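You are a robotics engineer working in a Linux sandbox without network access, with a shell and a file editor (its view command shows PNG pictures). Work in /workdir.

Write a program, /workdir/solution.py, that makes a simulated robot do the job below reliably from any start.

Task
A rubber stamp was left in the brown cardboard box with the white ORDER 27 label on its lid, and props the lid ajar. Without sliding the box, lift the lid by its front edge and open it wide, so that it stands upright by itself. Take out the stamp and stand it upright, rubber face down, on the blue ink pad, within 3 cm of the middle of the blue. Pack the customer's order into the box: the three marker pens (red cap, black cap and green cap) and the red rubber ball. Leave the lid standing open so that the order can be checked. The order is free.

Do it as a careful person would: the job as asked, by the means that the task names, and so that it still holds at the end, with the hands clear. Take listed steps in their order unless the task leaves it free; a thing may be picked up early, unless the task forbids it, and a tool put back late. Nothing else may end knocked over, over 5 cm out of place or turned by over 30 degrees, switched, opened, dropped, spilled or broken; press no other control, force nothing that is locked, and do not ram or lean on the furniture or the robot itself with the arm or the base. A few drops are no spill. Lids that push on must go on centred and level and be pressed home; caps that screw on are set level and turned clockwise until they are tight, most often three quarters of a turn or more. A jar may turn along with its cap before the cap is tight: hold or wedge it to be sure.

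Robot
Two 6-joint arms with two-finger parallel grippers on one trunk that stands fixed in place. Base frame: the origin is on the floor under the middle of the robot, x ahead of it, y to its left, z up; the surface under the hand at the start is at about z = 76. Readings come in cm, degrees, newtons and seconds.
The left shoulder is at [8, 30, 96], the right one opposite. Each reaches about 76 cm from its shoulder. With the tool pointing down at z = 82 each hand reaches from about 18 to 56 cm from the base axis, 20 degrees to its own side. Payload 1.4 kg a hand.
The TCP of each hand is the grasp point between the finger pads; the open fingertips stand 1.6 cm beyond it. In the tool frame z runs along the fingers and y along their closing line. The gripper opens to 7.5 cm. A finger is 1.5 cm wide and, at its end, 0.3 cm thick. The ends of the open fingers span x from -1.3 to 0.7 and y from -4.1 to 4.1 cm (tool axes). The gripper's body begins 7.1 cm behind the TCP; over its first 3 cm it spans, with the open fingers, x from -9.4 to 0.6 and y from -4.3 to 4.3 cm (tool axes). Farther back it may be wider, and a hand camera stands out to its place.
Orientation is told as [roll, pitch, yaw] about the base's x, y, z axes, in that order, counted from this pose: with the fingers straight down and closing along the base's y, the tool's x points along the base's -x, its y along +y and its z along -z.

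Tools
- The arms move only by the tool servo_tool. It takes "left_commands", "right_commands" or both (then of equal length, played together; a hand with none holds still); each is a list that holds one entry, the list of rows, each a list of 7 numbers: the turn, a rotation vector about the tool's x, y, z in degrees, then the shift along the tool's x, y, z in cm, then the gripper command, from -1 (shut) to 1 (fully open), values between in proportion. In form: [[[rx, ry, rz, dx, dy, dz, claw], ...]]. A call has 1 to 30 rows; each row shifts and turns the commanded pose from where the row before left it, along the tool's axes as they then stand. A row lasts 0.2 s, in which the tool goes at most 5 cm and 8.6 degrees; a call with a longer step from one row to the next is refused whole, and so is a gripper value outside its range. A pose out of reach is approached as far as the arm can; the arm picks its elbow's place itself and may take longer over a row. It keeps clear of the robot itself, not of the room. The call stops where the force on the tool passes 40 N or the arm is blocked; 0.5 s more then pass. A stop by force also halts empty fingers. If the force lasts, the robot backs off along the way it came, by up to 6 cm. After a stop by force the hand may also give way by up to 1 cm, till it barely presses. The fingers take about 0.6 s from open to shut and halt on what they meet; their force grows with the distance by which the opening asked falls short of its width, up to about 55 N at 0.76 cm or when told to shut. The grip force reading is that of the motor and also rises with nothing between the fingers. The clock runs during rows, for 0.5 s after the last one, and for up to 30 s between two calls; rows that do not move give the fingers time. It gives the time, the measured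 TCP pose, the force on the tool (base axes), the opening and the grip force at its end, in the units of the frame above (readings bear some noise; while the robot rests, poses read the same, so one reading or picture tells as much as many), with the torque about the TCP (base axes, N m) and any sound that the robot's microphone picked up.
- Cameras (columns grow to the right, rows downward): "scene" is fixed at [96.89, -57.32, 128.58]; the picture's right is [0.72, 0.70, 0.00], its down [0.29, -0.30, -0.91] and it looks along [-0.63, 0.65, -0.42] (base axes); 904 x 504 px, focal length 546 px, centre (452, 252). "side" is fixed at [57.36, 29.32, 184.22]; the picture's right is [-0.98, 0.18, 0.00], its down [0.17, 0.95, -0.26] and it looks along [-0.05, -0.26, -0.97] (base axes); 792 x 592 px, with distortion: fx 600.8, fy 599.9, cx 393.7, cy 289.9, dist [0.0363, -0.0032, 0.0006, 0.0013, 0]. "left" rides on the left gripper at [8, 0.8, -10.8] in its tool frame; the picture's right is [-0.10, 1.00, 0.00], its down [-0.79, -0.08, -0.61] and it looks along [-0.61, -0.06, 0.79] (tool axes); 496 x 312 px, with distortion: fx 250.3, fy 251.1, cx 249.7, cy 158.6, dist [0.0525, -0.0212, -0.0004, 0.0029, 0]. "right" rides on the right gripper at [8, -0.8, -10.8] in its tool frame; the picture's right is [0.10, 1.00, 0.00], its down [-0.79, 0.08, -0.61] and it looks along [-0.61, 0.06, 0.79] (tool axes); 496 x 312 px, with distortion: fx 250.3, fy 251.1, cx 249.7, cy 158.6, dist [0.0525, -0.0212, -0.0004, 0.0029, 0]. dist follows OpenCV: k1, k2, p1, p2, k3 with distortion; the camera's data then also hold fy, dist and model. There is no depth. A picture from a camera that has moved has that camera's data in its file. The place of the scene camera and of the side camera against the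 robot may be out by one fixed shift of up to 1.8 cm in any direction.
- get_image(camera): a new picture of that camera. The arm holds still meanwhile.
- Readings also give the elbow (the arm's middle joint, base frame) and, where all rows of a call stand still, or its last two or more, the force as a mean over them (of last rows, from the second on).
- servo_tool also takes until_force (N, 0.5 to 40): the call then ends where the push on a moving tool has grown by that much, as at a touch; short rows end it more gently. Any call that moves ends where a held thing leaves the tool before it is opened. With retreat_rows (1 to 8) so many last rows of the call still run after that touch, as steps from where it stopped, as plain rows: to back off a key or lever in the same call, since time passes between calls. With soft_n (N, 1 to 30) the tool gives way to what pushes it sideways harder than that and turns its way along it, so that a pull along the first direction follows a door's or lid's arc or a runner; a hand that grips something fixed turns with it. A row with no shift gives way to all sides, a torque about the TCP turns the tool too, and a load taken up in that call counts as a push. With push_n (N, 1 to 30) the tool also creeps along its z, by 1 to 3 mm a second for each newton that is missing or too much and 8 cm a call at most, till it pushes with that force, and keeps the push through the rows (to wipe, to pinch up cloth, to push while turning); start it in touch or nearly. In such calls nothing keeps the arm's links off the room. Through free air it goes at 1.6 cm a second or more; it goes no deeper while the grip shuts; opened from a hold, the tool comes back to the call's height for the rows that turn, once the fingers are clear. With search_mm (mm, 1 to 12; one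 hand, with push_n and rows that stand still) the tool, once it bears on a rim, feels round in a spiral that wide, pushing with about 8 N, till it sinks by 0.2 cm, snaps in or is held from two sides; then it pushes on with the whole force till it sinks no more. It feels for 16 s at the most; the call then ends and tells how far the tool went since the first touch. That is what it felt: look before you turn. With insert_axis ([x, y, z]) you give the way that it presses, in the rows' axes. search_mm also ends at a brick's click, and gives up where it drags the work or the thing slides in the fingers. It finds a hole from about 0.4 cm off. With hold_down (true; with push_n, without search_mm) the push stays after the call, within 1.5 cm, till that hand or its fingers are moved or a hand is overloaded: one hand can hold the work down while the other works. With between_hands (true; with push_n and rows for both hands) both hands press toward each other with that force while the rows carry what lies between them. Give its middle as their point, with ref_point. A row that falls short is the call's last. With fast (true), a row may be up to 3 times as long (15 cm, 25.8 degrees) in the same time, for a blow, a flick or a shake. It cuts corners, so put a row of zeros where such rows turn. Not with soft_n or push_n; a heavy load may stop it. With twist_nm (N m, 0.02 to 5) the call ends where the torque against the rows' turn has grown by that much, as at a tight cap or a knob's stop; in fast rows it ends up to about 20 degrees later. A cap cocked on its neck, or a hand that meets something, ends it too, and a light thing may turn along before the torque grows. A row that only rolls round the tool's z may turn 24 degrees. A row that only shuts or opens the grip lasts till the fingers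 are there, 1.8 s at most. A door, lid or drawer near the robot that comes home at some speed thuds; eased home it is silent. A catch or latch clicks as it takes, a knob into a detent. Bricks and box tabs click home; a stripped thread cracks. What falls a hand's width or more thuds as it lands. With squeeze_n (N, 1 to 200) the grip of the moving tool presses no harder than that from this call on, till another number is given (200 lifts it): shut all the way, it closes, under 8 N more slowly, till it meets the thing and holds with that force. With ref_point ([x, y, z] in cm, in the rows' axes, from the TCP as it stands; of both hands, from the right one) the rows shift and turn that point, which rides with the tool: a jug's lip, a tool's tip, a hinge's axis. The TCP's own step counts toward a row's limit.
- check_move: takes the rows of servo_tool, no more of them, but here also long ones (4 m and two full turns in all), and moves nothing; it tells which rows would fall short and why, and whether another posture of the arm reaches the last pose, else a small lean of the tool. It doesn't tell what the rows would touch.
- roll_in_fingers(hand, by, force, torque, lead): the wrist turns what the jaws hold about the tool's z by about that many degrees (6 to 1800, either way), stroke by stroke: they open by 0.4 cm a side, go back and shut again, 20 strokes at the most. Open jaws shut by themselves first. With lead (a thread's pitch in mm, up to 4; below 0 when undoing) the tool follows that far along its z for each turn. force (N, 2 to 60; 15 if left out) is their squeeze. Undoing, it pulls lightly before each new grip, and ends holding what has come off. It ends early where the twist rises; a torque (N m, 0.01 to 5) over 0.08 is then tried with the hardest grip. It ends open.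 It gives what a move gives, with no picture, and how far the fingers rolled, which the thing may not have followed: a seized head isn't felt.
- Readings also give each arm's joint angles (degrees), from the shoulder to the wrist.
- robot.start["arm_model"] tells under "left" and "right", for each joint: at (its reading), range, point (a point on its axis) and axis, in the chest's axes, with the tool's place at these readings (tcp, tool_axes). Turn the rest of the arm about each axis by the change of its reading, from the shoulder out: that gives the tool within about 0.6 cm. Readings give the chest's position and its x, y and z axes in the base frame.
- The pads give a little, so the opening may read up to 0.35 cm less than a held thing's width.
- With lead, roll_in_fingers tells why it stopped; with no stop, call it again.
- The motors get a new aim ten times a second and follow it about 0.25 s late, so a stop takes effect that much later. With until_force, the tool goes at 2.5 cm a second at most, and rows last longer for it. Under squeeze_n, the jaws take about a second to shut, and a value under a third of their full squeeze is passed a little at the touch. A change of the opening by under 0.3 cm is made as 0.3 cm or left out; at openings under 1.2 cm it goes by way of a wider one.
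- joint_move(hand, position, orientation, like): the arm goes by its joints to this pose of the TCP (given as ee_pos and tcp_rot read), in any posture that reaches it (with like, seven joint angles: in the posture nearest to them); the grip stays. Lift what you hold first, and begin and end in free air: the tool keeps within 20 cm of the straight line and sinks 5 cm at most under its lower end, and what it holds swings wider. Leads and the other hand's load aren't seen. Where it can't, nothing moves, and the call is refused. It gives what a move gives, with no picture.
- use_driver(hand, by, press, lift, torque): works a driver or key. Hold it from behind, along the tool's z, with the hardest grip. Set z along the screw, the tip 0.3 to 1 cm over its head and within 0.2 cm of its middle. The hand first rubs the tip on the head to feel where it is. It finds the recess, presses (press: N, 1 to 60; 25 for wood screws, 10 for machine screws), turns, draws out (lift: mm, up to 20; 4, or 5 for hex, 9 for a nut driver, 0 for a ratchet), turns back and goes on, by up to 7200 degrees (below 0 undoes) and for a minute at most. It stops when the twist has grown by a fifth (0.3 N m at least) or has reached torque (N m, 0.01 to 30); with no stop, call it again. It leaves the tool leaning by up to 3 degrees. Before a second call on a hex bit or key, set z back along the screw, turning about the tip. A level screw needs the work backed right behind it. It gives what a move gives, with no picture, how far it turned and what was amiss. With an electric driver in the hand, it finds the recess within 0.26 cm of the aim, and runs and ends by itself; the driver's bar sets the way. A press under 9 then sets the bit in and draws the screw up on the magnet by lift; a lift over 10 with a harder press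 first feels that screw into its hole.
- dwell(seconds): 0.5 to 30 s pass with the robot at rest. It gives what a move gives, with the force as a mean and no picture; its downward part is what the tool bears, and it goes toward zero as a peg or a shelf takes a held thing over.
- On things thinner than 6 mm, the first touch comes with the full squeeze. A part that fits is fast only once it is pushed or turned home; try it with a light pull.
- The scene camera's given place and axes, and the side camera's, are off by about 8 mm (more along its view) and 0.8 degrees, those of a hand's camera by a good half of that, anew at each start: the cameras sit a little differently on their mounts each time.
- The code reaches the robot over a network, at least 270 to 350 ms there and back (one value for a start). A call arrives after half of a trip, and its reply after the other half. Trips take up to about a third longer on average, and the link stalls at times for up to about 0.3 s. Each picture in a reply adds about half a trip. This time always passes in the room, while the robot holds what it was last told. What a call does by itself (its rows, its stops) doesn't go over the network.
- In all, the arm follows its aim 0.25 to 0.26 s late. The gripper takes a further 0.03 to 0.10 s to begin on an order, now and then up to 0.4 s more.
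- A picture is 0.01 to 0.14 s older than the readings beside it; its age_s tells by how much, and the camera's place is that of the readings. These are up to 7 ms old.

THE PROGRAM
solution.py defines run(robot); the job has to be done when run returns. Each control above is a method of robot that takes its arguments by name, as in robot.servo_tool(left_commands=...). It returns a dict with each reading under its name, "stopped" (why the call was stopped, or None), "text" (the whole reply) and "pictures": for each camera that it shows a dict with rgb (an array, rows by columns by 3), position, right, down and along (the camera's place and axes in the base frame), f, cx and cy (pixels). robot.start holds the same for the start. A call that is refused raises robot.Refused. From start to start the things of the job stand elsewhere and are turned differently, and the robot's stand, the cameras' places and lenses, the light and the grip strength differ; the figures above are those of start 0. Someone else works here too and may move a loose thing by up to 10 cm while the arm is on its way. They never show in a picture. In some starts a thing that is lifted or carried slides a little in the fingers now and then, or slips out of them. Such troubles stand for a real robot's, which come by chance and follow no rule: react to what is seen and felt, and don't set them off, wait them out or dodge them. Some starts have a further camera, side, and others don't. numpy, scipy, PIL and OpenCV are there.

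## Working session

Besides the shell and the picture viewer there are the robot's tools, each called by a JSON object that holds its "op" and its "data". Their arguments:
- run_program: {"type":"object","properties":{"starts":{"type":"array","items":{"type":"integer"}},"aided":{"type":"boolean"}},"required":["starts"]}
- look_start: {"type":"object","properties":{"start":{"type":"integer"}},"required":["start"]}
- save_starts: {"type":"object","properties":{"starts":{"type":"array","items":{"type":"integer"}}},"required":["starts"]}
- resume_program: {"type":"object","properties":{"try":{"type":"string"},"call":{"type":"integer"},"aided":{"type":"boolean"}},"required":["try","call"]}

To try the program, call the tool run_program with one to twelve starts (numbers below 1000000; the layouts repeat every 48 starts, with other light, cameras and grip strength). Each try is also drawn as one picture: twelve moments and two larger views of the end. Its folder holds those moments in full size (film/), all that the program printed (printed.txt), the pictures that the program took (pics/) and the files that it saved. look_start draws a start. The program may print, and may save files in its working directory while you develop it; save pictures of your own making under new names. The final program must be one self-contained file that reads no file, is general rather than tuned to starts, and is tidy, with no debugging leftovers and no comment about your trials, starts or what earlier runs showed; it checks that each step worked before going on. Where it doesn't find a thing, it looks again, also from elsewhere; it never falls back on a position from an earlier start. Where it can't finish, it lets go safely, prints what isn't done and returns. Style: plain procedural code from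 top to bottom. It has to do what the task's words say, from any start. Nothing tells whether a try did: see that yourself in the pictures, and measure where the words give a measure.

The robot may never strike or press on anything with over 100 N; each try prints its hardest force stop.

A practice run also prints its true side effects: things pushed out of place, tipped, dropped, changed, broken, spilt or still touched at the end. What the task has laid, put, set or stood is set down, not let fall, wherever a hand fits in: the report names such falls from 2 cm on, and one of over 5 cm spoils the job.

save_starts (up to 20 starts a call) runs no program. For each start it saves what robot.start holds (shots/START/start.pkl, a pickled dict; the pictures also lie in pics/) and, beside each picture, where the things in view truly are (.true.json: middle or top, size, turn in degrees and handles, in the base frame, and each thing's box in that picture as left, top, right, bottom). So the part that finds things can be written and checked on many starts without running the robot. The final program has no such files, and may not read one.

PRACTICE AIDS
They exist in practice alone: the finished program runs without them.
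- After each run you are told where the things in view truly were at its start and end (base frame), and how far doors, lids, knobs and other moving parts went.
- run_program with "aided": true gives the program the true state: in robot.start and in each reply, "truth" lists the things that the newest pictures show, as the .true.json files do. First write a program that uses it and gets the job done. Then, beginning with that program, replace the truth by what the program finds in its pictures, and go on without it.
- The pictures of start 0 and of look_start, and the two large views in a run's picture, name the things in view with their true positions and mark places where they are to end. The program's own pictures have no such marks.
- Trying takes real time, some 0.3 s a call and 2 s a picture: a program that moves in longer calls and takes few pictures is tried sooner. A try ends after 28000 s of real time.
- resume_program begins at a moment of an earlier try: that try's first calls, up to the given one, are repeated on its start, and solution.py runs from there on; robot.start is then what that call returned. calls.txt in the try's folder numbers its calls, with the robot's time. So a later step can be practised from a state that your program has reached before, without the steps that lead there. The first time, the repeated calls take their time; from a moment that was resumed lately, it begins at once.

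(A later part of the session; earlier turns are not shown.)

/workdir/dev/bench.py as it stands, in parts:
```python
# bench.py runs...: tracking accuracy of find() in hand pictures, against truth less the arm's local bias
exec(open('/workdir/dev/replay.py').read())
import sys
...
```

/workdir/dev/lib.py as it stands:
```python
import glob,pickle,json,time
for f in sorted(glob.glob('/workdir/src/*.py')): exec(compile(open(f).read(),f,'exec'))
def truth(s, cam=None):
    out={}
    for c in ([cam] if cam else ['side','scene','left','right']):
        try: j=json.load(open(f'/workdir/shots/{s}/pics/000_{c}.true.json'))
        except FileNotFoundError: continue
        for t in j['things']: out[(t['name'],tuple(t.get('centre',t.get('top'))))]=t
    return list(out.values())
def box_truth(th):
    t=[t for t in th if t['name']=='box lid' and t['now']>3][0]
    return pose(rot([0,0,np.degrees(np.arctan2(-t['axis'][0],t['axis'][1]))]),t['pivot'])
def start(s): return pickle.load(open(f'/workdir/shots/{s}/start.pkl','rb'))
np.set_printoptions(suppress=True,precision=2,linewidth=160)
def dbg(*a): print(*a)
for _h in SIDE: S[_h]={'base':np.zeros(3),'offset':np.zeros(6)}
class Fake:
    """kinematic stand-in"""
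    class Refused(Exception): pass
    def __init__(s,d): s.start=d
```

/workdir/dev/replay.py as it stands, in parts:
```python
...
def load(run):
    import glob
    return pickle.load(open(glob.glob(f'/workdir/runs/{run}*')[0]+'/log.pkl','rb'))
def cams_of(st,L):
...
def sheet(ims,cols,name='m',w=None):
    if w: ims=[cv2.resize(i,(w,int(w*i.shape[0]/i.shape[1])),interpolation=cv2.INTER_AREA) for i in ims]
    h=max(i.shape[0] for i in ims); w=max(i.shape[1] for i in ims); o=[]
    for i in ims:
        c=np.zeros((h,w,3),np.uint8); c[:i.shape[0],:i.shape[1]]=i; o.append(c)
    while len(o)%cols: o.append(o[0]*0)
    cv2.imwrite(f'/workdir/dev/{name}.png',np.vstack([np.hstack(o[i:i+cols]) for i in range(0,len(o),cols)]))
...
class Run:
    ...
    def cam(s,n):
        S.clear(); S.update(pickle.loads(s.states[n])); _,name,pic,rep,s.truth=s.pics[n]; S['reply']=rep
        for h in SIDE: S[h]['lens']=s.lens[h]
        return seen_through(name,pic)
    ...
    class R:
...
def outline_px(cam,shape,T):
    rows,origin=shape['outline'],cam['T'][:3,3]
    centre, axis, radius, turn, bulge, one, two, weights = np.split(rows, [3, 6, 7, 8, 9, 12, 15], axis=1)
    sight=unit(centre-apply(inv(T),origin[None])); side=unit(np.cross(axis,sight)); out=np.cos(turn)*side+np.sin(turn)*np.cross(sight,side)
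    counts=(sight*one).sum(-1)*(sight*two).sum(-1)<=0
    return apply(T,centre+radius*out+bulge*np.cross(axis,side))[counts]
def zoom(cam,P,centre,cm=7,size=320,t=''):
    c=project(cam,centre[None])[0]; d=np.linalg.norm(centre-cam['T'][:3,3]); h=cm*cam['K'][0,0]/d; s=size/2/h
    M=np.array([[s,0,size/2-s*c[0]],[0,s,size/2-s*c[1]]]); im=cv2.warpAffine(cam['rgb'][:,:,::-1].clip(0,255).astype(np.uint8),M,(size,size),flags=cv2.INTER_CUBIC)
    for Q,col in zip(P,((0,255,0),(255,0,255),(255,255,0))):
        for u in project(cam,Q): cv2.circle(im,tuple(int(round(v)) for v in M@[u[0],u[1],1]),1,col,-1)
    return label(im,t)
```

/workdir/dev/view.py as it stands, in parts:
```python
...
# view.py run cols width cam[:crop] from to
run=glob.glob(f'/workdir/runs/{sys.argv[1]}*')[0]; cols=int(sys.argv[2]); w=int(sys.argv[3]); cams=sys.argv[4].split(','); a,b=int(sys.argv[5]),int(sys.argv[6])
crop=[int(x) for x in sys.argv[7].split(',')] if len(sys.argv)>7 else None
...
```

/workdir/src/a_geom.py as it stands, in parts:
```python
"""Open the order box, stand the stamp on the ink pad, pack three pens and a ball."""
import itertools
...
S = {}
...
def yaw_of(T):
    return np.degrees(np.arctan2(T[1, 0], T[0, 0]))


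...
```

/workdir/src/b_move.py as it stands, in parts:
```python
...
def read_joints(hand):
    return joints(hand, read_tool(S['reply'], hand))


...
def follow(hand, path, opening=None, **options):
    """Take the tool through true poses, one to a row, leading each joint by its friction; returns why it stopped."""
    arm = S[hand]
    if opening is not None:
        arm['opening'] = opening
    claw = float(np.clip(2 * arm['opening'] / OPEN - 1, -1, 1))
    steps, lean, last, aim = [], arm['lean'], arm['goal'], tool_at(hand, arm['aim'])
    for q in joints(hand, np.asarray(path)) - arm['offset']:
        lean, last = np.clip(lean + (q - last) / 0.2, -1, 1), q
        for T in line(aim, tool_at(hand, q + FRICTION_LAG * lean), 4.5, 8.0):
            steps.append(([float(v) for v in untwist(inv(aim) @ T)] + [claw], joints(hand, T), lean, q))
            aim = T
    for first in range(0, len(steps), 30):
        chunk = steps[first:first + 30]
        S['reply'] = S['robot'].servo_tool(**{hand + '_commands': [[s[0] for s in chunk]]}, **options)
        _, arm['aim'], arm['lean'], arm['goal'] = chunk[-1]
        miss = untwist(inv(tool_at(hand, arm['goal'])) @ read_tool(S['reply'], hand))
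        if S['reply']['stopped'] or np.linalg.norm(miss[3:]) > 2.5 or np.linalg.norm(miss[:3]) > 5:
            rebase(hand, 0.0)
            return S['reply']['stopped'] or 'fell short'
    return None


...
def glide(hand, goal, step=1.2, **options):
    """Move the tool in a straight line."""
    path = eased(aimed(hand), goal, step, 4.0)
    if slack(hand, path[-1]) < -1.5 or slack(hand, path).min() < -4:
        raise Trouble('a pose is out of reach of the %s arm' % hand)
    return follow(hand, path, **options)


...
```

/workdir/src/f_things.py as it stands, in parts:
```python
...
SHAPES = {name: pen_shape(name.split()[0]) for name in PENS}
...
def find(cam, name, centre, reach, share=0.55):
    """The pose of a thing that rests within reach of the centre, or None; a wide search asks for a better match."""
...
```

```bash
cd /workdir; cat > dev/t15.py <<'E'
# t15.py run:name:calls ... : overlay of estimate after this look (green) and the one before (magenta)
exec(open('/workdir/dev/replay.py').read())
import sys
ims=[]
def dbg(*a): S['v']=a[3][2]
for arg in sys.argv[1:]:
  run,name,calls=arg.split(':'); R=Run(run); name=name.replace('_',' ')
  for n in [n for n in sorted(R.states) if any(int(a.split("-")[0])<=n<=int(a.split("-")[-1]) for a in calls.split(','))]:
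    c=R.cam(n); T0=S['things'].get(name); S['v']=''
    T=find(c,name,T0[:3,3],2.5,.4)
    if T is None: T=find(c,name,T0[:3,3],13,.7)
    ims.append(zoom(c,[outline_px(c,SHAPES[name],x) for x in (T if T is not None else T0,T0)],T0[:3,3],6 if name=='ball' else 9,t=f"{n} {S['v']} {'' if T is not None else 'NONE'}"))
sheet(ims,4)
E
python3 dev/t15.py 013_start8:black_pen:151-166 012:ball:113,182 013_start14:stamp:83,87 013_start0:red_pen:186-195
```

```text
(no output)
```

View /workdir/dev/m.png

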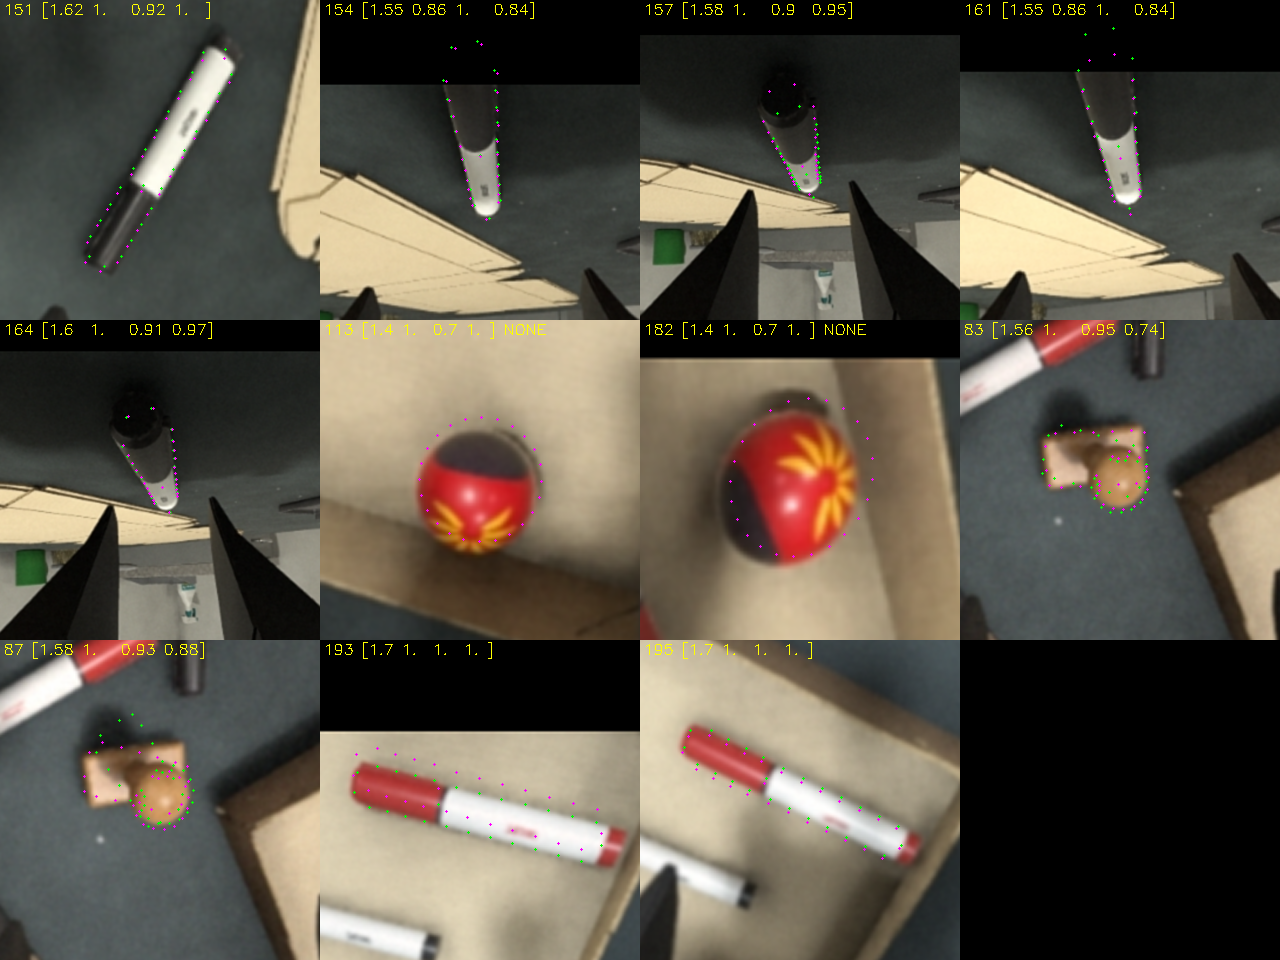

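```bash
cd /workdir; grep 'red pen' runs/013_start0/out.txt | awk -F'[[ ]' '$2>=143 && $2<=200' | sed 's/  */ /g; s/[()]//g'; grep 'red pen' runs/013_start14/out.txt | awk -F'[[ ]' '$2>=138 && $2<=185' | sed 's/  */ /g; s/[()]//g'
cat > dev/trace.py <<'E'
# trace.py run : truth changes over time
import sys,pickle,glob,numpy as np
st,L=pickle.load(open(glob.glob(f'/workdir/runs/{sys.argv[1]}*')[0]+'/log.pkl','rb')); last={}; tm=0
for i,(n,k,o) in enumerate(L):
    tm=o.get('time',tm)
    if n=='servo_tool' and 'out of reach' in o['text']: print(i+1,[l for l in o['text'].split('\n') if 'out of reach' in l][0][:260])
    for t in o.get('truth') or []:
        if t['name']=='box lid' and t['now']>3: key,v,tol='lid',[t['now']],3 if t['now']<80 else .9
        elif t['name']=='order box': key,v,tol='box',t['centre'][:2]+[t['yaw']/3],.25
        elif t['name']=='ink pad' and 'top' in t: key,v,tol='pad',t['top'][:2],.3
        else: continue
        if key not in last or np.abs(np.subtract(v,last[key])).max()>tol: last[key]=v; print(f'[{i+1} {tm:.0f}s {key} {np.round(v,1)}]',end=' ')
print()
E
for s in 0 8 14 28; do python3 dev/trace.py 013_start$s; done
```

```text
[143 340s] grip red pen 1.61 [-0.2 0. 0. ] [1.22 0.32 0.87 1. ] [1.11 0.32 0.93 0.8 ]
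[143 340s] place red pen tray 1.17 [ -0.16 -14.83 -4.71 0.99] tilt 23.8
[145 347s] grip red pen 1.61 [-0.2 -0.2 0. ] [1.12 0.32 0.79 0.8 ] [1.02 0.32 0.9 0.6 ]
[153 365s] find red pen right [ 55.1 -14.3 77.1] 0 [1.7 1. 1. 1. ]
[193 465s] find red pen right [ 54.9 -13.7 77.1] 2 [1.7 1. 1. 1. ]
[195 469s] find red pen right [ 54.9 -13.9 77.1] 1 [1.7 1. 1. 1. ]
[196 475s] plan red pen right tray 9.63 4.4 tilt 29.7
[198 486s] find red pen right [ 55.7 -14. 77.1] 1 [1.25 0.57 0.91 0.67]
[200 489s] find red pen right [ 57.1 -14.1 77.1] 0 [0.72 0.36 0.57 0.38]
[200 489s] find red pen right [64.1 -6.3 77.1] 10 [0.91 0.21 0.93 0.45]
[138 392s] grip red pen 1.56 [0.2 0.2 0. ] [1.19 0.5 0.91 0.8 ] [1.11 0.46 0.78 0.6 ]
[148 413s] find red pen right [ 61.5 -19.4 77.1] -3 [1.7 1. 1. 1. ]
[180 491s] find red pen right [ 61.2 -19.3 77.1] -4 [1.69 1. 0.99 1. ]
[182 494s] find red pen right [ 61.2 -19.4 76.9] -4 [1.69 1. 0.99 1. ]
[183 500s] plan red pen right tray 10.44 4.4 tilt 40.63
[185 509s] find red pen right [ 70.4 -30.7 76.9] -7 [0.99 0.57 0.71 0.45]
[1 6s lid [7.7]] [1 6s pad [44.6 39.3]] [3 12s box [ 59.9 -10.    0. ]] [40 96s lid [19.8]] [42 102s lid [66.8]] [44 109s lid [96.9]] [203 499s lid [94.3]] 
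[1 6s lid [7.7]] [1 6s pad [44.9 48. ]] [3 12s box [64.9 -5.   0. ]] [42 99s lid [19.4]] [44 105s lid [66.6]] [45 108s lid [69.8]] [46 112s lid [94.8]] [49 118s lid [91.1]] [172 427s lid [87.1]] [172 427s box [64.6 -5.1  0. ]] [174 430s box [64.3 -5.1  0. ]] 
[1 6s lid [7.7]] [1 6s pad [55.4 25.5]] [1 6s box [ 64.9 -15.    0. ]] [41 94s lid [19.4]] [43 100s lid [66.4]] [45 107s lid [94.1]] [48 114s lid [89.2]] [191 533s lid [88.1]] [195 538s lid [84.4]] [200 548s box [ 64.3 -15.   -0.3]] [257 685s lid [83.4]] [257 685s box [ 64.5 -14.8  -0.7]] 
[1 7s lid [7.7]] [1 7s pad [64.2 -7.8]] [1 7s box [ 42.4 -49.5 -15. ]] [44 106s lid [20.4]] [46 113s lid [68.]] [48 120s lid [97.1]] [157 371s lid [95.7]] 161 right hand out of reach, approached as far as the arm can: row 1 (row 1: the arm can't take that pose from this posture; short by 0.0 cm and 6.0 degrees)
```

```bash
cd /workdir; cat > dev/t16.py <<'E'
exec(open('/workdir/dev/replay.py').read())
for run,ns in (('013_start28',range(158,167)),('013_start14',range(199,204))):
    R=Run(run); R.cam(max(n for n in R.states if n<=ns[0]))
    for n in ns:
        nm,k,o=R.L[n-1]
        if nm=='servo_tool':
            h=list(k)[0].split('_')[0]; S['reply']=o; print(n,h,len(k[h+'_commands'][0]),'q',read_joints(h),o[h+'_wrist_force'],o[h+'_ee_pos'],o['stopped'])
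print(R.st['arm_model']['right']['joints'] if 'joints' in R.st['arm_model']['right'] else R.st['arm_model']['right'])
for run in ('013_start8','013_start14','013_start0'):
    R=Run(run); last=None
    for n in sorted(R.states):
        B=pickle.loads(R.states[n])['box']
        if n>30 and (last is None or np.abs(B-last).max()>.01): print(run,n,B[:2,3],round(yaw_of(B),1)); last=B
E
python3 dev/t16.py | cut -c1-900; grep -n ' tray ' runs/013_start8/out.txt | sed 's/  */ /g'
```

```text
158 right 2 q [-16.79  14.44 144.39 -28.58  21.31  19.89] [-1.7, -1.6, 5.0] [41.27, -45.5, 82.58] None
159 right 2 q [-16.81  14.42 144.56 -28.82  21.07  19.68] [0.8, -1.6, 4.3] [41.25, -45.45, 82.55] None
160 right 5 q [-16.8   16.82 144.7  -31.71  21.01  19.47] [0.2, -0.8, 6.1] [41.49, -45.51, 81.73] None
161 right 2 q [-16.8   16.67 144.55 -32.06  21.44  19.49] [-0.7, 0.0, 0.0] [41.67, -45.69, 82.02] None
163 right 17 q [-15.27  -1.1  146.38 -15.81  22.09  20.27] [0.3, -1.3, -2.8] [39.27, -44.1, 87.62] None
164 right 2 q [-15.3   -1.1  146.33 -15.78  22.05  20.31] [-0.2, -0.5, -2.1] [39.29, -44.11, 87.64] None
165 right 14 q [-32.76  -3.02 122.56  41.    -7.81  69.52] [2.5, -2.2, -0.4] [35.67, -41.55, 93.0] None
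166 right 18 q [ -5.29  -7.4  110.82  61.2    0.09  -5.48] [1.1, -1.5, 0.0] [31.83, -32.84, 98.0] None
199 right 2 q [ 14.02  43.65 100.9   -8.55  10.99   8.27] [2.1, 0.6, 6.0] [57.8, -19.69, 78.44] None
200 right 15 q [13.82 36.24 96.11  8.11  9.93  8.87] [-0.1, -0.1, -2.3] [56.65, -19.8, 84.02] None
202 right 13 q [10.75 60.38 53.13 26.3   6.48  3.63] [-4.2, -1.0, 0.9] [67.13, -20.02, 83.64] None
{'at': [-0.26, 26.76, 0.0, 93.3, 59.9, 89.73, -0.25], 'range': [[-148.0, 173.0], [-88.0, 118.0], [0.0, 0.0], [2.0, 175.0], [-88.0, 88.0], [2.0, 178.0], [-118.0, 118.0]], 'point': [[6.0, -30.0, -4.09], [8.0, -30.01, 0.0], [8.0, -30.01, 0.0], [19.89, -30.06, 23.57], [44.1, -30.17, 16.49], [48.05, -30.19, 9.09], [44.11, -30.15, 5.56]], 'axis': [[0.0, 0.0, 1.0], [0.0045, 1.0, 0.0], [0.0, 0.0, 0.0], [0.0045, 1.0, 0.0], [0.0045, 1.0, 0.0], [-1.0, 0.0045, -0.0007], [0.0007, 0.0046, -1.0]], 'slides': [False, False, False, False, False, False, False], 'tcp': [39.71, -30.09, -7.54], 'tool_axes': [[-1.0, 0.0001, -0.0007], [0.0001, 1.0, 0.0046], [0.0007, 0.0046, -1.0]]}
013_start8 31 [76.52 -5.01] 0.0
013_start14 31 [ 76.71 -14.85] 0.1
013_start14 165 [ 78.19 -15.06] -0.1
013_start14 167 [ 79.67 -14.98] -0.0
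013_start14 169 [ 81.25 -14.99] 0.0
013_start14 171 [ 82.89 -14.99] 0.0
013_start0 31 [70.78 -9.11] 0.7
013_start0 178 [72.1  -8.77] 1.4
013_start0 180 [73.82 -8.91] 1.3
013_start0 182 [75.63 -8.71] 1.2
47:[88 223s] plan ball left tray 12.32 7.0 tilt 37.86
54:[97 247s] place ball tray 10.09 [-49.33 -11.9 6.46 2.35] tilt 45.26
56:[99 255s] tray left 0 [ 1.75 -0.03 0.19] [1.2 0.4 0.98 0.86]
63:[111 285s] plan red pen left tray 6.38 4.4 tilt 41.76
66:[116 296s] plan red pen left tray 6.76 4.4 tilt 39.19
69:[123 307s] plan red pen left tray 6.86 4.4 tilt 43.56
71:[126 311s] plan red pen left tray 6.74 4.4 tilt 45.74
77:[134 325s] place red pen tray 3.38 [ -0.59 -15.01 2.23 1. ] tilt 42.85
79:[136 331s] tray left 0 [ 0.51 -0.27 0.1 ] [1.16 0.49 0.96 0.73]
86:[152 376s] plan black pen left tray 13.18 4.4 tilt 47.67
89:[158 393s] plan black pen left tray 13.0 4.4 tilt 48.15
95:[168 413s] place black pen tray 8.43 [175.09 -15.02 -1.22 1. ] tilt 48.49
97:[171 422s] tray left 0 [-1.26 0.9 -0.49] [1.11 0.39 0.93 0.77]
104:[183 457s] plan green pen right tray 6.62 4.4 tilt 35.93
110:[192 474s] place green pen tray 3.63 [ 0.4 -13.32 -4.89 1. ] tilt 36.37
112:[194 479s] tray right 0 [ 0.09 0.85 -0.02] [1.17 0.43 0.93 0.82]
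```

```bash
cd /workdir; wc -l src/*.py dev/hooks.py; cat src/a_geom.py src/b_move.py src/c_cam.py
```

```text
  152 src/a_geom.py
  225 src/b_move.py
   92 src/c_cam.py
  137 src/d_box.py
  189 src/e_calib.py
  245 src/f_things.py
  184 src/g_lid.py
  156 src/h_plan.py
  149 src/i_look.py
  184 src/j_carry.py
   69 src/z_run.py
   36 dev/hooks.py
 1818 total
"""Open the order box, stand the stamp on the ink pad, pack three pens and a ball."""
import itertools

import cv2
import numpy as np
from scipy.ndimage import map_coordinates
from scipy.spatial.transform import Rotation

TABLE = 76.0
UP = np.array([0.0, 0.0, 1.0])
SIDE = {'right': -1, 'left': 1}
OPEN = 7.5

# What the program knows so far: the last reply, the two hands, the box and the loose things.
S = {}


class Trouble(Exception):
    """A step did not work; the text says what was seen or felt."""


# ---------------------------------------------------------------- geometry

def unit(v):
    v = np.asarray(v, float)
    return v / np.maximum(np.linalg.norm(v, axis=-1, keepdims=True), 1e-9)


def rot(v):
    return Rotation.from_rotvec(np.array(v, float), degrees=True).as_matrix()


def rotvec(R):
    return Rotation.from_matrix(R).as_rotvec(degrees=True)


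def pose(R, p):
    R, p = np.asarray(R, float), np.asarray(p, float)
    T = np.zeros(np.broadcast_shapes(R.shape[:-2], p.shape[:-1]) + (4, 4))
    T[..., :3, :3], T[..., :3, 3], T[..., 3, 3] = R, p, 1
    return T


def twist(x):
    """Pose from a rotation vector (degrees) and a shift."""
    return pose(rot(x[:3]), x[3:6])


def untwist(T):
    return np.r_[rotvec(T[:3, :3]), T[:3, 3]]


def level(x, y, yaw, z=TABLE):
    return pose(rot([0, 0, yaw]), [x, y, z])


def yaw_of(T):
    return np.degrees(np.arctan2(T[1, 0], T[0, 0]))


def inv(T):
    return np.linalg.inv(T)


def apply(T, P):
    return np.asarray(P, float) @ np.swapaxes(T[..., :3, :3], -1, -2) + (T[..., None, :3, 3] if T.ndim > 2 else T[:3, 3])


def shifted(T, d):
    return pose(T[..., :3, :3], T[..., :3, 3] + d)


def tool_axes(heading, tilt, roll):
    """Tool leaning by tilt from straight down towards heading, then rolled about its own axis."""
    angles = np.stack(np.broadcast_arrays(heading, -np.asarray(tilt), roll), -1)
    return Rotation.from_euler('ZYZ', angles, degrees=True).as_matrix() @ np.diag([-1.0, 1.0, -1.0])


def line(A, B, step=1.0, turn=3.0):
    """Poses along the straight way from A (left out) to B."""
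    v, d = rotvec(A[:3, :3].T @ B[:3, :3]), B[:3, 3] - A[:3, 3]
    n = max(1, int(np.ceil(max(np.linalg.norm(d) / step, np.linalg.norm(v) / turn))))
    t = np.arange(1, n + 1)[:, None] / n
    return pose(A[:3, :3] @ rot(t * v), A[:3, 3] + t * d)


def solve(residual, x, spread, soft, rounds=4):
    """Robust least squares with a zero-mean prior; returns x, the residuals and what the data tell about x."""
    x, prior = np.array(x, float), np.diag(1 / np.asarray(spread, float) ** 2)
    for _ in range(rounds):
        r = residual(x)
        J = np.stack([(residual(x + e) - r) / 1e-3 for e in np.eye(len(x)) * 1e-3], -1)
        step = np.zeros(len(x))
        for _ in range(4):
            Jw = J / (1 + ((r + J @ step) / soft) ** 2)[:, None]
            step = -np.linalg.solve(Jw.T @ J + prior, Jw.T @ r + prior @ x)
        x += step
    return x, residual(x), Jw.T @ J


# ---------------------------------------------------------------- arm kinematics

UPPER_ARM, FOREARM, ELBOW_BEND, WRIST_LINK = 26.4, 25.23, np.radians(13.76), 7.4
WRIST_TO_TCP = np.array([4.40, 0.0, 16.63])
JOINT_LOW = np.array([-100.0, -60.0, 27.0, -88.0, -88.0, -118.0])
JOINT_HIGH = np.array([100.0, 110.0, 170.0, 88.0, 88.0, 118.0])
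FRICTION_LAG = np.array([0.22, 0.7, 0.45, 0.38, 0.3, 0.26])


def arm_root(hand):
    return np.array([6.0, 30.0 * SIDE[hand], 96.0]) + S[hand]['base']


def joints(hand, T):
    """Six joint angles for tool poses; beyond the reach the elbow angle falls below its range."""
    R = T[..., :3, :3]
    W = T[..., :3, 3] - R @ WRIST_TO_TCP - arm_root(hand)
    swing = np.arctan2(W[..., 1], W[..., 0])
    c, s = np.cos(swing)[..., None], np.sin(swing)[..., None]
    ahead, across = c * R[..., 0, :] + s * R[..., 1, :], c * R[..., 1, :] - s * R[..., 0, :]
    pitch = (np.arctan2(ahead[..., 2], R[..., 2, 2]) + np.pi / 2) % (2 * np.pi) - np.pi / 2
    r = np.hypot(W[..., 0], W[..., 1]) - 2 - WRIST_LINK * np.sin(pitch)
    z = W[..., 2] - WRIST_LINK * np.cos(pitch)
    fold = np.arccos(np.clip((r * r + z * z - UPPER_ARM ** 2 - FOREARM ** 2) / (2 * UPPER_ARM * FOREARM), -1, 1))
    lift = np.arctan2(r, z) - np.arctan2(FOREARM * np.sin(fold), UPPER_ARM + FOREARM * np.cos(fold))
    return np.degrees(np.stack([swing, lift, fold + ELBOW_BEND, pitch - lift - fold - ELBOW_BEND,
                                -np.arcsin(np.clip(across[..., 2], -1, 1)),
                                np.arctan2(across[..., 0], across[..., 1])], -1))


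def arm_points(hand, q):
    """Elbow, wrist joint and wrist centre."""
    a = np.radians(q)
    bends = np.stack([a[..., 1], a[..., 1] + a[..., 2] - ELBOW_BEND, a[..., 1] + a[..., 2] + a[..., 3]], -1)
    links = np.array([UPPER_ARM, FOREARM, WRIST_LINK])
    r, z = 2 + np.cumsum(links * np.sin(bends), -1), np.cumsum(links * np.cos(bends), -1)
    return arm_root(hand) + np.stack([r * np.cos(a[..., :1]), r * np.sin(a[..., :1]), z], -1)


def tool_at(hand, q):
    q = np.asarray(q, float)
    R = (Rotation.from_euler('ZYX', np.stack([q[..., 0], q[..., 1:4].sum(-1), q[..., 4]], -1), degrees=True).as_matrix()
         @ rot(q[..., 5:6] * UP))
    return pose(R, arm_points(hand, q)[..., 2, :] + R @ WRIST_TO_TCP)


def slack(hand, T):
    """Degrees left to the nearest joint limit."""
    q = joints(hand, T) - S[hand]['offset']
    return np.minimum(q - JOINT_LOW, JOINT_HIGH - q).min(-1)


# ---------------------------------------------------------------- moving the arms
# Plans use true poses. The readings differ from them by joint offsets and a shift of the arm's base,
# which are measured with the hand cameras.

def read_tool(reply, hand):
    R = Rotation.from_euler('xyz', reply[hand + '_tcp_rot'], degrees=True).as_matrix() @ np.diag([-1.0, 1.0, -1.0])
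    return pose(R, reply[hand + '_ee_pos'] + S[hand]['base'])


def read_joints(hand):
    return joints(hand, read_tool(S['reply'], hand))


def where(hand):
    return tool_at(hand, read_joints(hand) + S[hand]['offset'])


def width(hand):
    return S['reply'][hand + '_width']


def rebase(hand, lean=None):
    """Take up the commanded pose afresh from the readings."""
    arm = S[hand]
    if lean is not None:
        arm['lean'] = np.full(6, lean)
    arm['goal'] = read_joints(hand)
    arm['aim'] = arm['goal'] + FRICTION_LAG * arm['lean']


def follow(hand, path, opening=None, **options):
    """Take the tool through true poses, one to a row, leading each joint by its friction; returns why it stopped."""
    arm = S[hand]
    if opening is not None:
        arm['opening'] = opening
    claw = float(np.clip(2 * arm['opening'] / OPEN - 1, -1, 1))
    steps, lean, last, aim = [], arm['lean'], arm['goal'], tool_at(hand, arm['aim'])
    for q in joints(hand, np.asarray(path)) - arm['offset']:
        lean, last = np.clip(lean + (q - last) / 0.2, -1, 1), q
        for T in line(aim, tool_at(hand, q + FRICTION_LAG * lean), 4.5, 8.0):
            steps.append(([float(v) for v in untwist(inv(aim) @ T)] + [claw], joints(hand, T), lean, q))
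            aim = T
    for first in range(0, len(steps), 30):
        chunk = steps[first:first + 30]
        S['reply'] = S['robot'].servo_tool(**{hand + '_commands': [[s[0] for s in chunk]]}, **options)
        _, arm['aim'], arm['lean'], arm['goal'] = chunk[-1]
        miss = untwist(inv(tool_at(hand, arm['goal'])) @ read_tool(S['reply'], hand))
        if S['reply']['stopped'] or np.linalg.norm(miss[3:]) > 2.5 or np.linalg.norm(miss[:3]) > 5:
            rebase(hand, 0.0)
            return S['reply']['stopped'] or 'fell short'
    return None


def eased(A, B, step, turn):
    """The straight way from A to B with a gentle start and end."""
    n = len(line(A, B, step / 1.5, turn / 1.5))
    t = (np.arange(1, n + 1) / n)[:, None]
    t = t * t * (3 - 2 * t)
    return pose(A[:3, :3] @ rot(t * rotvec(A[:3, :3].T @ B[:3, :3])), A[:3, 3] + t * (B[:3, 3] - A[:3, 3]))


def aimed(hand):
    return tool_at(hand, S[hand]['goal'] + S[hand]['offset'])


def glide(hand, goal, step=1.2, **options):
    """Move the tool in a straight line."""
    path = eased(aimed(hand), goal, step, 4.0)
    if slack(hand, path[-1]) < -1.5 or slack(hand, path).min() < -4:
        raise Trouble('a pose is out of reach of the %s arm' % hand)
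    return follow(hand, path, **options)


def settle(hand, goal, within=0.15, tries=4):
    """Correct what friction has left until the tool is at the goal; returns the remaining miss."""
    for _ in range(tries):
        miss = untwist(inv(goal) @ where(hand))
        if np.linalg.norm(miss[3:]) < within and np.linalg.norm(miss[:3]) < 1.5:
            break
        rebase(hand)
        glide(hand, goal, 0.8)
    return np.linalg.norm(where(hand)[:3, 3] - goal[:3, 3])


def set_fingers(hand, opening, **options):
    S[hand]['opening'] = opening
    row = [0.0] * 6 + [float(np.clip(2 * opening / OPEN - 1, -1, 1))]
    S['reply'] = S['robot'].servo_tool(**{hand + '_commands': [[row] * 2]}, **options)


# ---------------------------------------------------------------- keeping clear

def gripper_balls(hand, opening):
    """The gripper and its camera as balls (x, y, z, radius) in the tool frame, the two fingertips first."""
    w = opening / 2
    balls = [(0.2, k * (w + 0.1), 1.3, 0.35) for k in (-1, 1)]
    for k in (-1, 1):
        for z, far, thick in ((0.3, -1.2, 0.5), (-0.9, -2.0, 0.8), (-2.2, -3.0, 1.2), (-3.6, -4.0, 1.7), (-5.2, -5.5, 2.3)):
            r = max(thick / 2, 0.35)
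            balls += [(x, k * (w + thick / 2), z, r) for x in np.linspace(0.7 - r, far + r, int(1.2 - far / 1.3) + 1)]
        balls += [(x, k * (w + 1.3), -6.9, 1.2) for x in (-0.4, -2.4, -4.4, -6.4, -8.4)]
    balls += [(x, y, -8.2, 1.9) for x in (-1.0, -4.4, -7.8) for y in (-3.2, 0, 3.2)]
    balls += [(-4.4, 0, -12.0, 3.8), (8.4, 0.8 * SIDE[hand], -11.3, 2.1), (5, 0, -13, 1.4), (2, 0, -14, 1.4)]
    return np.array(balls)


def body_balls(hand, T, opening):
    """Centres and radii of balls that cover the gripper, the wrist and the forearm at tool poses T."""
    balls = gripper_balls(hand, opening)
    elbow, joint, centre = np.moveaxis(arm_points(hand, joints(hand, T)), -2, 0)
    normal = unit(np.cross(UP, centre - arm_root(hand)))
    motor = centre + 5.5 * unit(np.cross(centre - joint, normal))
    arm = [centre, motor, joint] + [joint + (elbow - joint) * t for t in (0.25, 0.5, 0.75, 1)]
    return np.concatenate([apply(T, balls[:, :3]), np.stack(arm, -2)], -2), np.r_[balls[:, 3], [4.3] * len(arm)]


def block(T, middle, half, rounding=0.0):
    return inv(T @ pose(np.eye(3), middle)), np.array(half, float), rounding


def gap_to(blocks, P, radii):
    """Least distance from balls to blocks."""
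    gap = np.full(P.shape[:-2], 99.0)
    for T, half, rounding in blocks:
        d = np.abs(P.reshape(-1, 3) @ T[:3, :3].T + T[:3, 3]) - half
        outside = np.maximum(d, 0)
        d = np.sqrt(np.einsum('ij,ij->i', outside, outside)) + np.minimum(np.maximum(np.maximum(d[:, 0], d[:, 1]), d[:, 2]), 0)
        gap = np.minimum(gap, (d.reshape(P.shape[:-1]) - radii).min(-1) - rounding)
    return gap


def clearance(hand, T, opening, blocks, load=None, landing=False):
    """Least distance of the arm (and of a load, given as balls in the tool frame) from the blocks and the table.

    In a landing the fingers may come near the table."""
    P, radii = body_balls(hand, T, opening)
    if load is not None:
        P, radii = np.concatenate([P, apply(T, load[:, :3])], -2), np.r_[radii, load[:, 3]]
    leeway = 2.0 * landing * (radii < 0.7)
    return np.minimum(gap_to(blocks, P, radii), (P[..., 2] - radii + leeway).min(-1) - TABLE)


def other(hand):
    return 'left' if hand == 'right' else 'right'


def arm_blocks(hand):
    P, _ = body_balls(hand, where(hand), OPEN)
    return [block(np.eye(4), p, [4.3] * 3) for p in P[-7:]] + [block(where(hand), [-4.2, 0, -6.5], [5.2, 6, 8]),
                                                              block(where(hand), [6, 0, -12], [4.5, 2.5, 2.5])]


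def robot_blocks(hand):
    """The other arm and the trunk."""
    return arm_blocks(other(hand)) + [block(np.eye(4), [2, 0, 85], [12, 40, 4.5]), block(np.eye(4), [0, 0, 110], [5, 5, 40])]


def joint_way(hand, stops, step=3.0):
    """Poses along straight lines in joint space through the stops, with a gentle start and end."""
    q = joints(hand, np.asarray(stops))
    fine = np.vstack([q[:1]] + [np.linspace(a, b, 41)[1:] for a, b in zip(q, q[1:])])
    T = tool_at(hand, fine)
    turn = np.linalg.norm(rotvec(np.swapaxes(T[:-1, :3, :3], 1, 2) @ T[1:, :3, :3]), axis=1)
    length = np.r_[0, np.cumsum(np.hypot(np.linalg.norm(np.diff(T[:, :3, 3], axis=0), axis=1) / step, turn / (2.2 * step)) + 1e-9)]
    n = int(np.ceil(length[-1])) + 2
    pace = np.cumsum(np.minimum(np.minimum(np.arange(1, n + 1), np.arange(n, 0, -1)), 3))
    return tool_at(hand, np.stack([np.interp(pace / pace[-1] * length[-1], length, fine[:, j]) for j in range(6)], -1))


def home(hand):
    return pose(tool_axes(0, 10, 0), [30, 32 * SIDE[hand], 97])


def raised(hand, T, up, back):
    """A reachable pose higher up and nearer to the shoulder, tipped forward if the wrist needs it."""
    out = unit((T[:3, 3] - arm_root(hand)) * [1, 1, 0])
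    for tip in (0, 10, 20, 30, 45):
        R = pose(rot(tip * np.cross(out, UP)) @ T[:3, :3], T[:3, 3] + up * UP - back * out)
        if slack(hand, R) > 1:
            return R
    return None


def route(hand, start, goal, blocks, load=None):
    """The shortest of a few ways that keeps clear of everything, or None."""
    opening = width(hand)
    ends = clearance(hand, np.array([start, goal]), opening, blocks, load)
    lifts = ((5, 0), (10, 0), (8, 8), (16, 4), (12, 16))
    outs, ins = ([[]] + [[T] for T in (raised(hand, end, *l) for l in lifts) if T is not None] for end in (start, goal))
    ways = [[start] + a + via + b + [goal] for a in outs for b in ins for via in ([], [home(hand)])]
    ways.sort(key=lambda w: np.abs(np.diff(joints(hand, np.array(w)), axis=0)).max(1).sum())
    for margin in (3.5, 2.0):
        for way in ways:
            path = joint_way(hand, way, 1.5)
            near = [e - 0.4 + 0.3 * np.linalg.norm(path[:, :3, 3] - T[:3, 3], axis=1) for e, T in zip(ends, (start, goal))]
            if (clearance(hand, path, opening, blocks, load) > np.minimum(margin, np.minimum(*near))).all():
                return way
    return None


def travel(hand, goal, step=3.0):
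    """Go to a pose through free air."""
    if slack(hand, goal) < -1:
        raise Trouble('a pose is out of reach of the %s arm' % hand)
    way = route(hand, aimed(hand), goal, scene_blocks() + robot_blocks(hand), load_of(hand))
    if way is None:
        raise Trouble('no clear way for the %s arm' % hand)
    must(follow(hand, joint_way(hand, way, step)))


def must(stopped):
    if stopped:
        raise Trouble('a move was stopped: %s' % stopped)


def park(hand):
    if np.abs(aimed(hand) - home(hand)).max() > 0.1:
        travel(hand, home(hand))


def park_both():
    for hand in sorted(SIDE, key=lambda hand: -where(hand)[2, 3]):
        park(hand)


# ---------------------------------------------------------------- pictures

def camera(picture):
    R = Rotation.from_matrix(np.array([picture['right'], picture['down'], picture['along']], float).T).as_matrix()
    K = np.array([[picture['f'], 0, picture['cx']], [0, picture.get('fy', picture['f']), picture['cy']], [0, 0, 1.0]])
    rgb = np.asarray(picture['rgb'])[..., :3].astype(np.float32)
    return {'T': pose(R, picture['position']), 'K': K, 'dist': np.array(picture.get('dist', np.zeros(5)), float),
            'rgb': cv2.GaussianBlur(rgb, (0, 0), 0.6), 'hidden': np.zeros(rgb.shape[:2], bool), 'hand': None}


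def project(cam, P, T=None):
    """Pixels of points; T stands in for the camera's own pose."""
    Q = apply(inv(cam['T'] if T is None else T), P)
    depth = np.maximum(Q[..., 2], 1e-3)
    x, y = Q[..., 0] / depth, Q[..., 1] / depth
    k1, k2, p1, p2, k3 = cam['dist']
    r2 = np.minimum(x * x + y * y, 2.0)
    gain = 1 + r2 * (k1 + r2 * (k2 + r2 * k3))
    near = x * x + y * y < 2.0
    u = x * gain + near * (2 * p1 * x * y + p2 * (r2 + 2 * x * x))
    v = y * gain + near * (p1 * (r2 + 2 * y * y) + 2 * p2 * x * y)
    K = cam['K']
    return np.clip(np.stack([K[0, 0] * u + K[0, 2], K[1, 1] * v + K[1, 2]], -1), -5000, 5000)


def rays(cam, uv):
    flat = cv2.undistortPoints(np.asarray(uv, float).reshape(-1, 1, 2), cam['K'], cam['dist']).reshape(-1, 2)
    return unit(np.c_[flat, np.ones(len(flat))] @ cam['T'][:3, :3].T)


def on_plane(cam, uv, z):
    d, eye = rays(cam, uv), cam['T'][:3, 3]
    return eye + d * (z - eye[2]) / np.minimum(d[:, 2:], -1e-3)


def in_view(cam, uv, margin=3):
    """Which pixels lie inside the picture and are not covered by the gripper."""
    h, w = cam['hidden'].shape
    u, v = np.round(uv[..., 0]).astype(int), np.round(uv[..., 1]).astype(int)
    inside = (u >= margin) & (u < w - margin) & (v >= margin) & (v < h - margin)
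    return inside & ~cam['hidden'][v.clip(0, h - 1), u.clip(0, w - 1)]


def sample(image, uv):
    at = [uv[..., 1], uv[..., 0]]
    if image.ndim == 2:
        return map_coordinates(image, at, order=1, mode='nearest')
    return np.stack([map_coordinates(image[..., k], at, order=1, mode='nearest') for k in range(image.shape[2])], -1)


def top_view(cam, z, centre, half, cell):
    """The picture redrawn on a level plane: colours, where they are valid, and the place of each cell."""
    steps = np.arange(-half, half + cell / 2, cell)
    P = np.stack(np.broadcast_arrays(centre[0] + steps[:, None], centre[1] + steps[None, :], z), -1)
    uv = project(cam, P)
    flat = uv.astype(np.float32)
    return cv2.remap(cam['rgb'], flat[..., 0], flat[..., 1], cv2.INTER_LINEAR), in_view(cam, uv, 1), P


def warmth(rgb):
    return (rgb[..., 0] - rgb[..., 2]) / (rgb.sum(-1) + 30)


def wire(segments, spacing):
    """Points, directions and outward normals along (start, end, normal) segments."""
    P, D, N = [], [], []
    for a, b, normal in segments:
        a, b = np.array(a, float), np.array(b, float)
        n = max(1, int(np.linalg.norm(b - a) / spacing))
        P.append(a + (b - a) * (np.arange(n)[:, None] + 0.5) / n)
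        D.append(np.tile(unit(b - a), (n, 1)))
        N.append(np.tile(unit(normal), (n, 1)))
    return np.vstack(P), np.vstack(D), np.vstack(N)


def match_edges(cam, image, T, P, D, reach, least=4.0):
    """Across each model edge point, the strongest edge within reach pixels: found, pixel, normal."""
    uv = project(cam, P, T)
    along = unit(project(cam, P + 0.1 * D, T) - uv)
    normal = along[:, ::-1] * [1, -1]
    offsets = np.arange(-reach - 0.5, reach + 0.51, 0.25)
    Q = uv[:, None] + normal[:, None] * offsets[:, None]
    profile = sum(sample(image, Q + along[:, None] * e) for e in (-1.5, 0, 1.5)).reshape(len(P), len(offsets), -1) / 3
    strength = np.linalg.norm(profile[:, 4:] - profile[:, :-4], axis=-1)
    offsets = offsets[2:-2]
    peak = (strength[:, 1:-1] >= strength[:, 2:]) & (strength[:, 1:-1] >= strength[:, :-2])
    best = 1 + (peak * strength[:, 1:-1] * np.exp(-0.5 * (offsets[1:-1] / reach) ** 2)).argmax(1)
    rows = np.arange(len(P))
    hit = uv + normal * offsets[best][:, None]
    return peak[rows, best - 1] & (strength[rows, best] > least) & in_view(cam, hit), hit, normal
```

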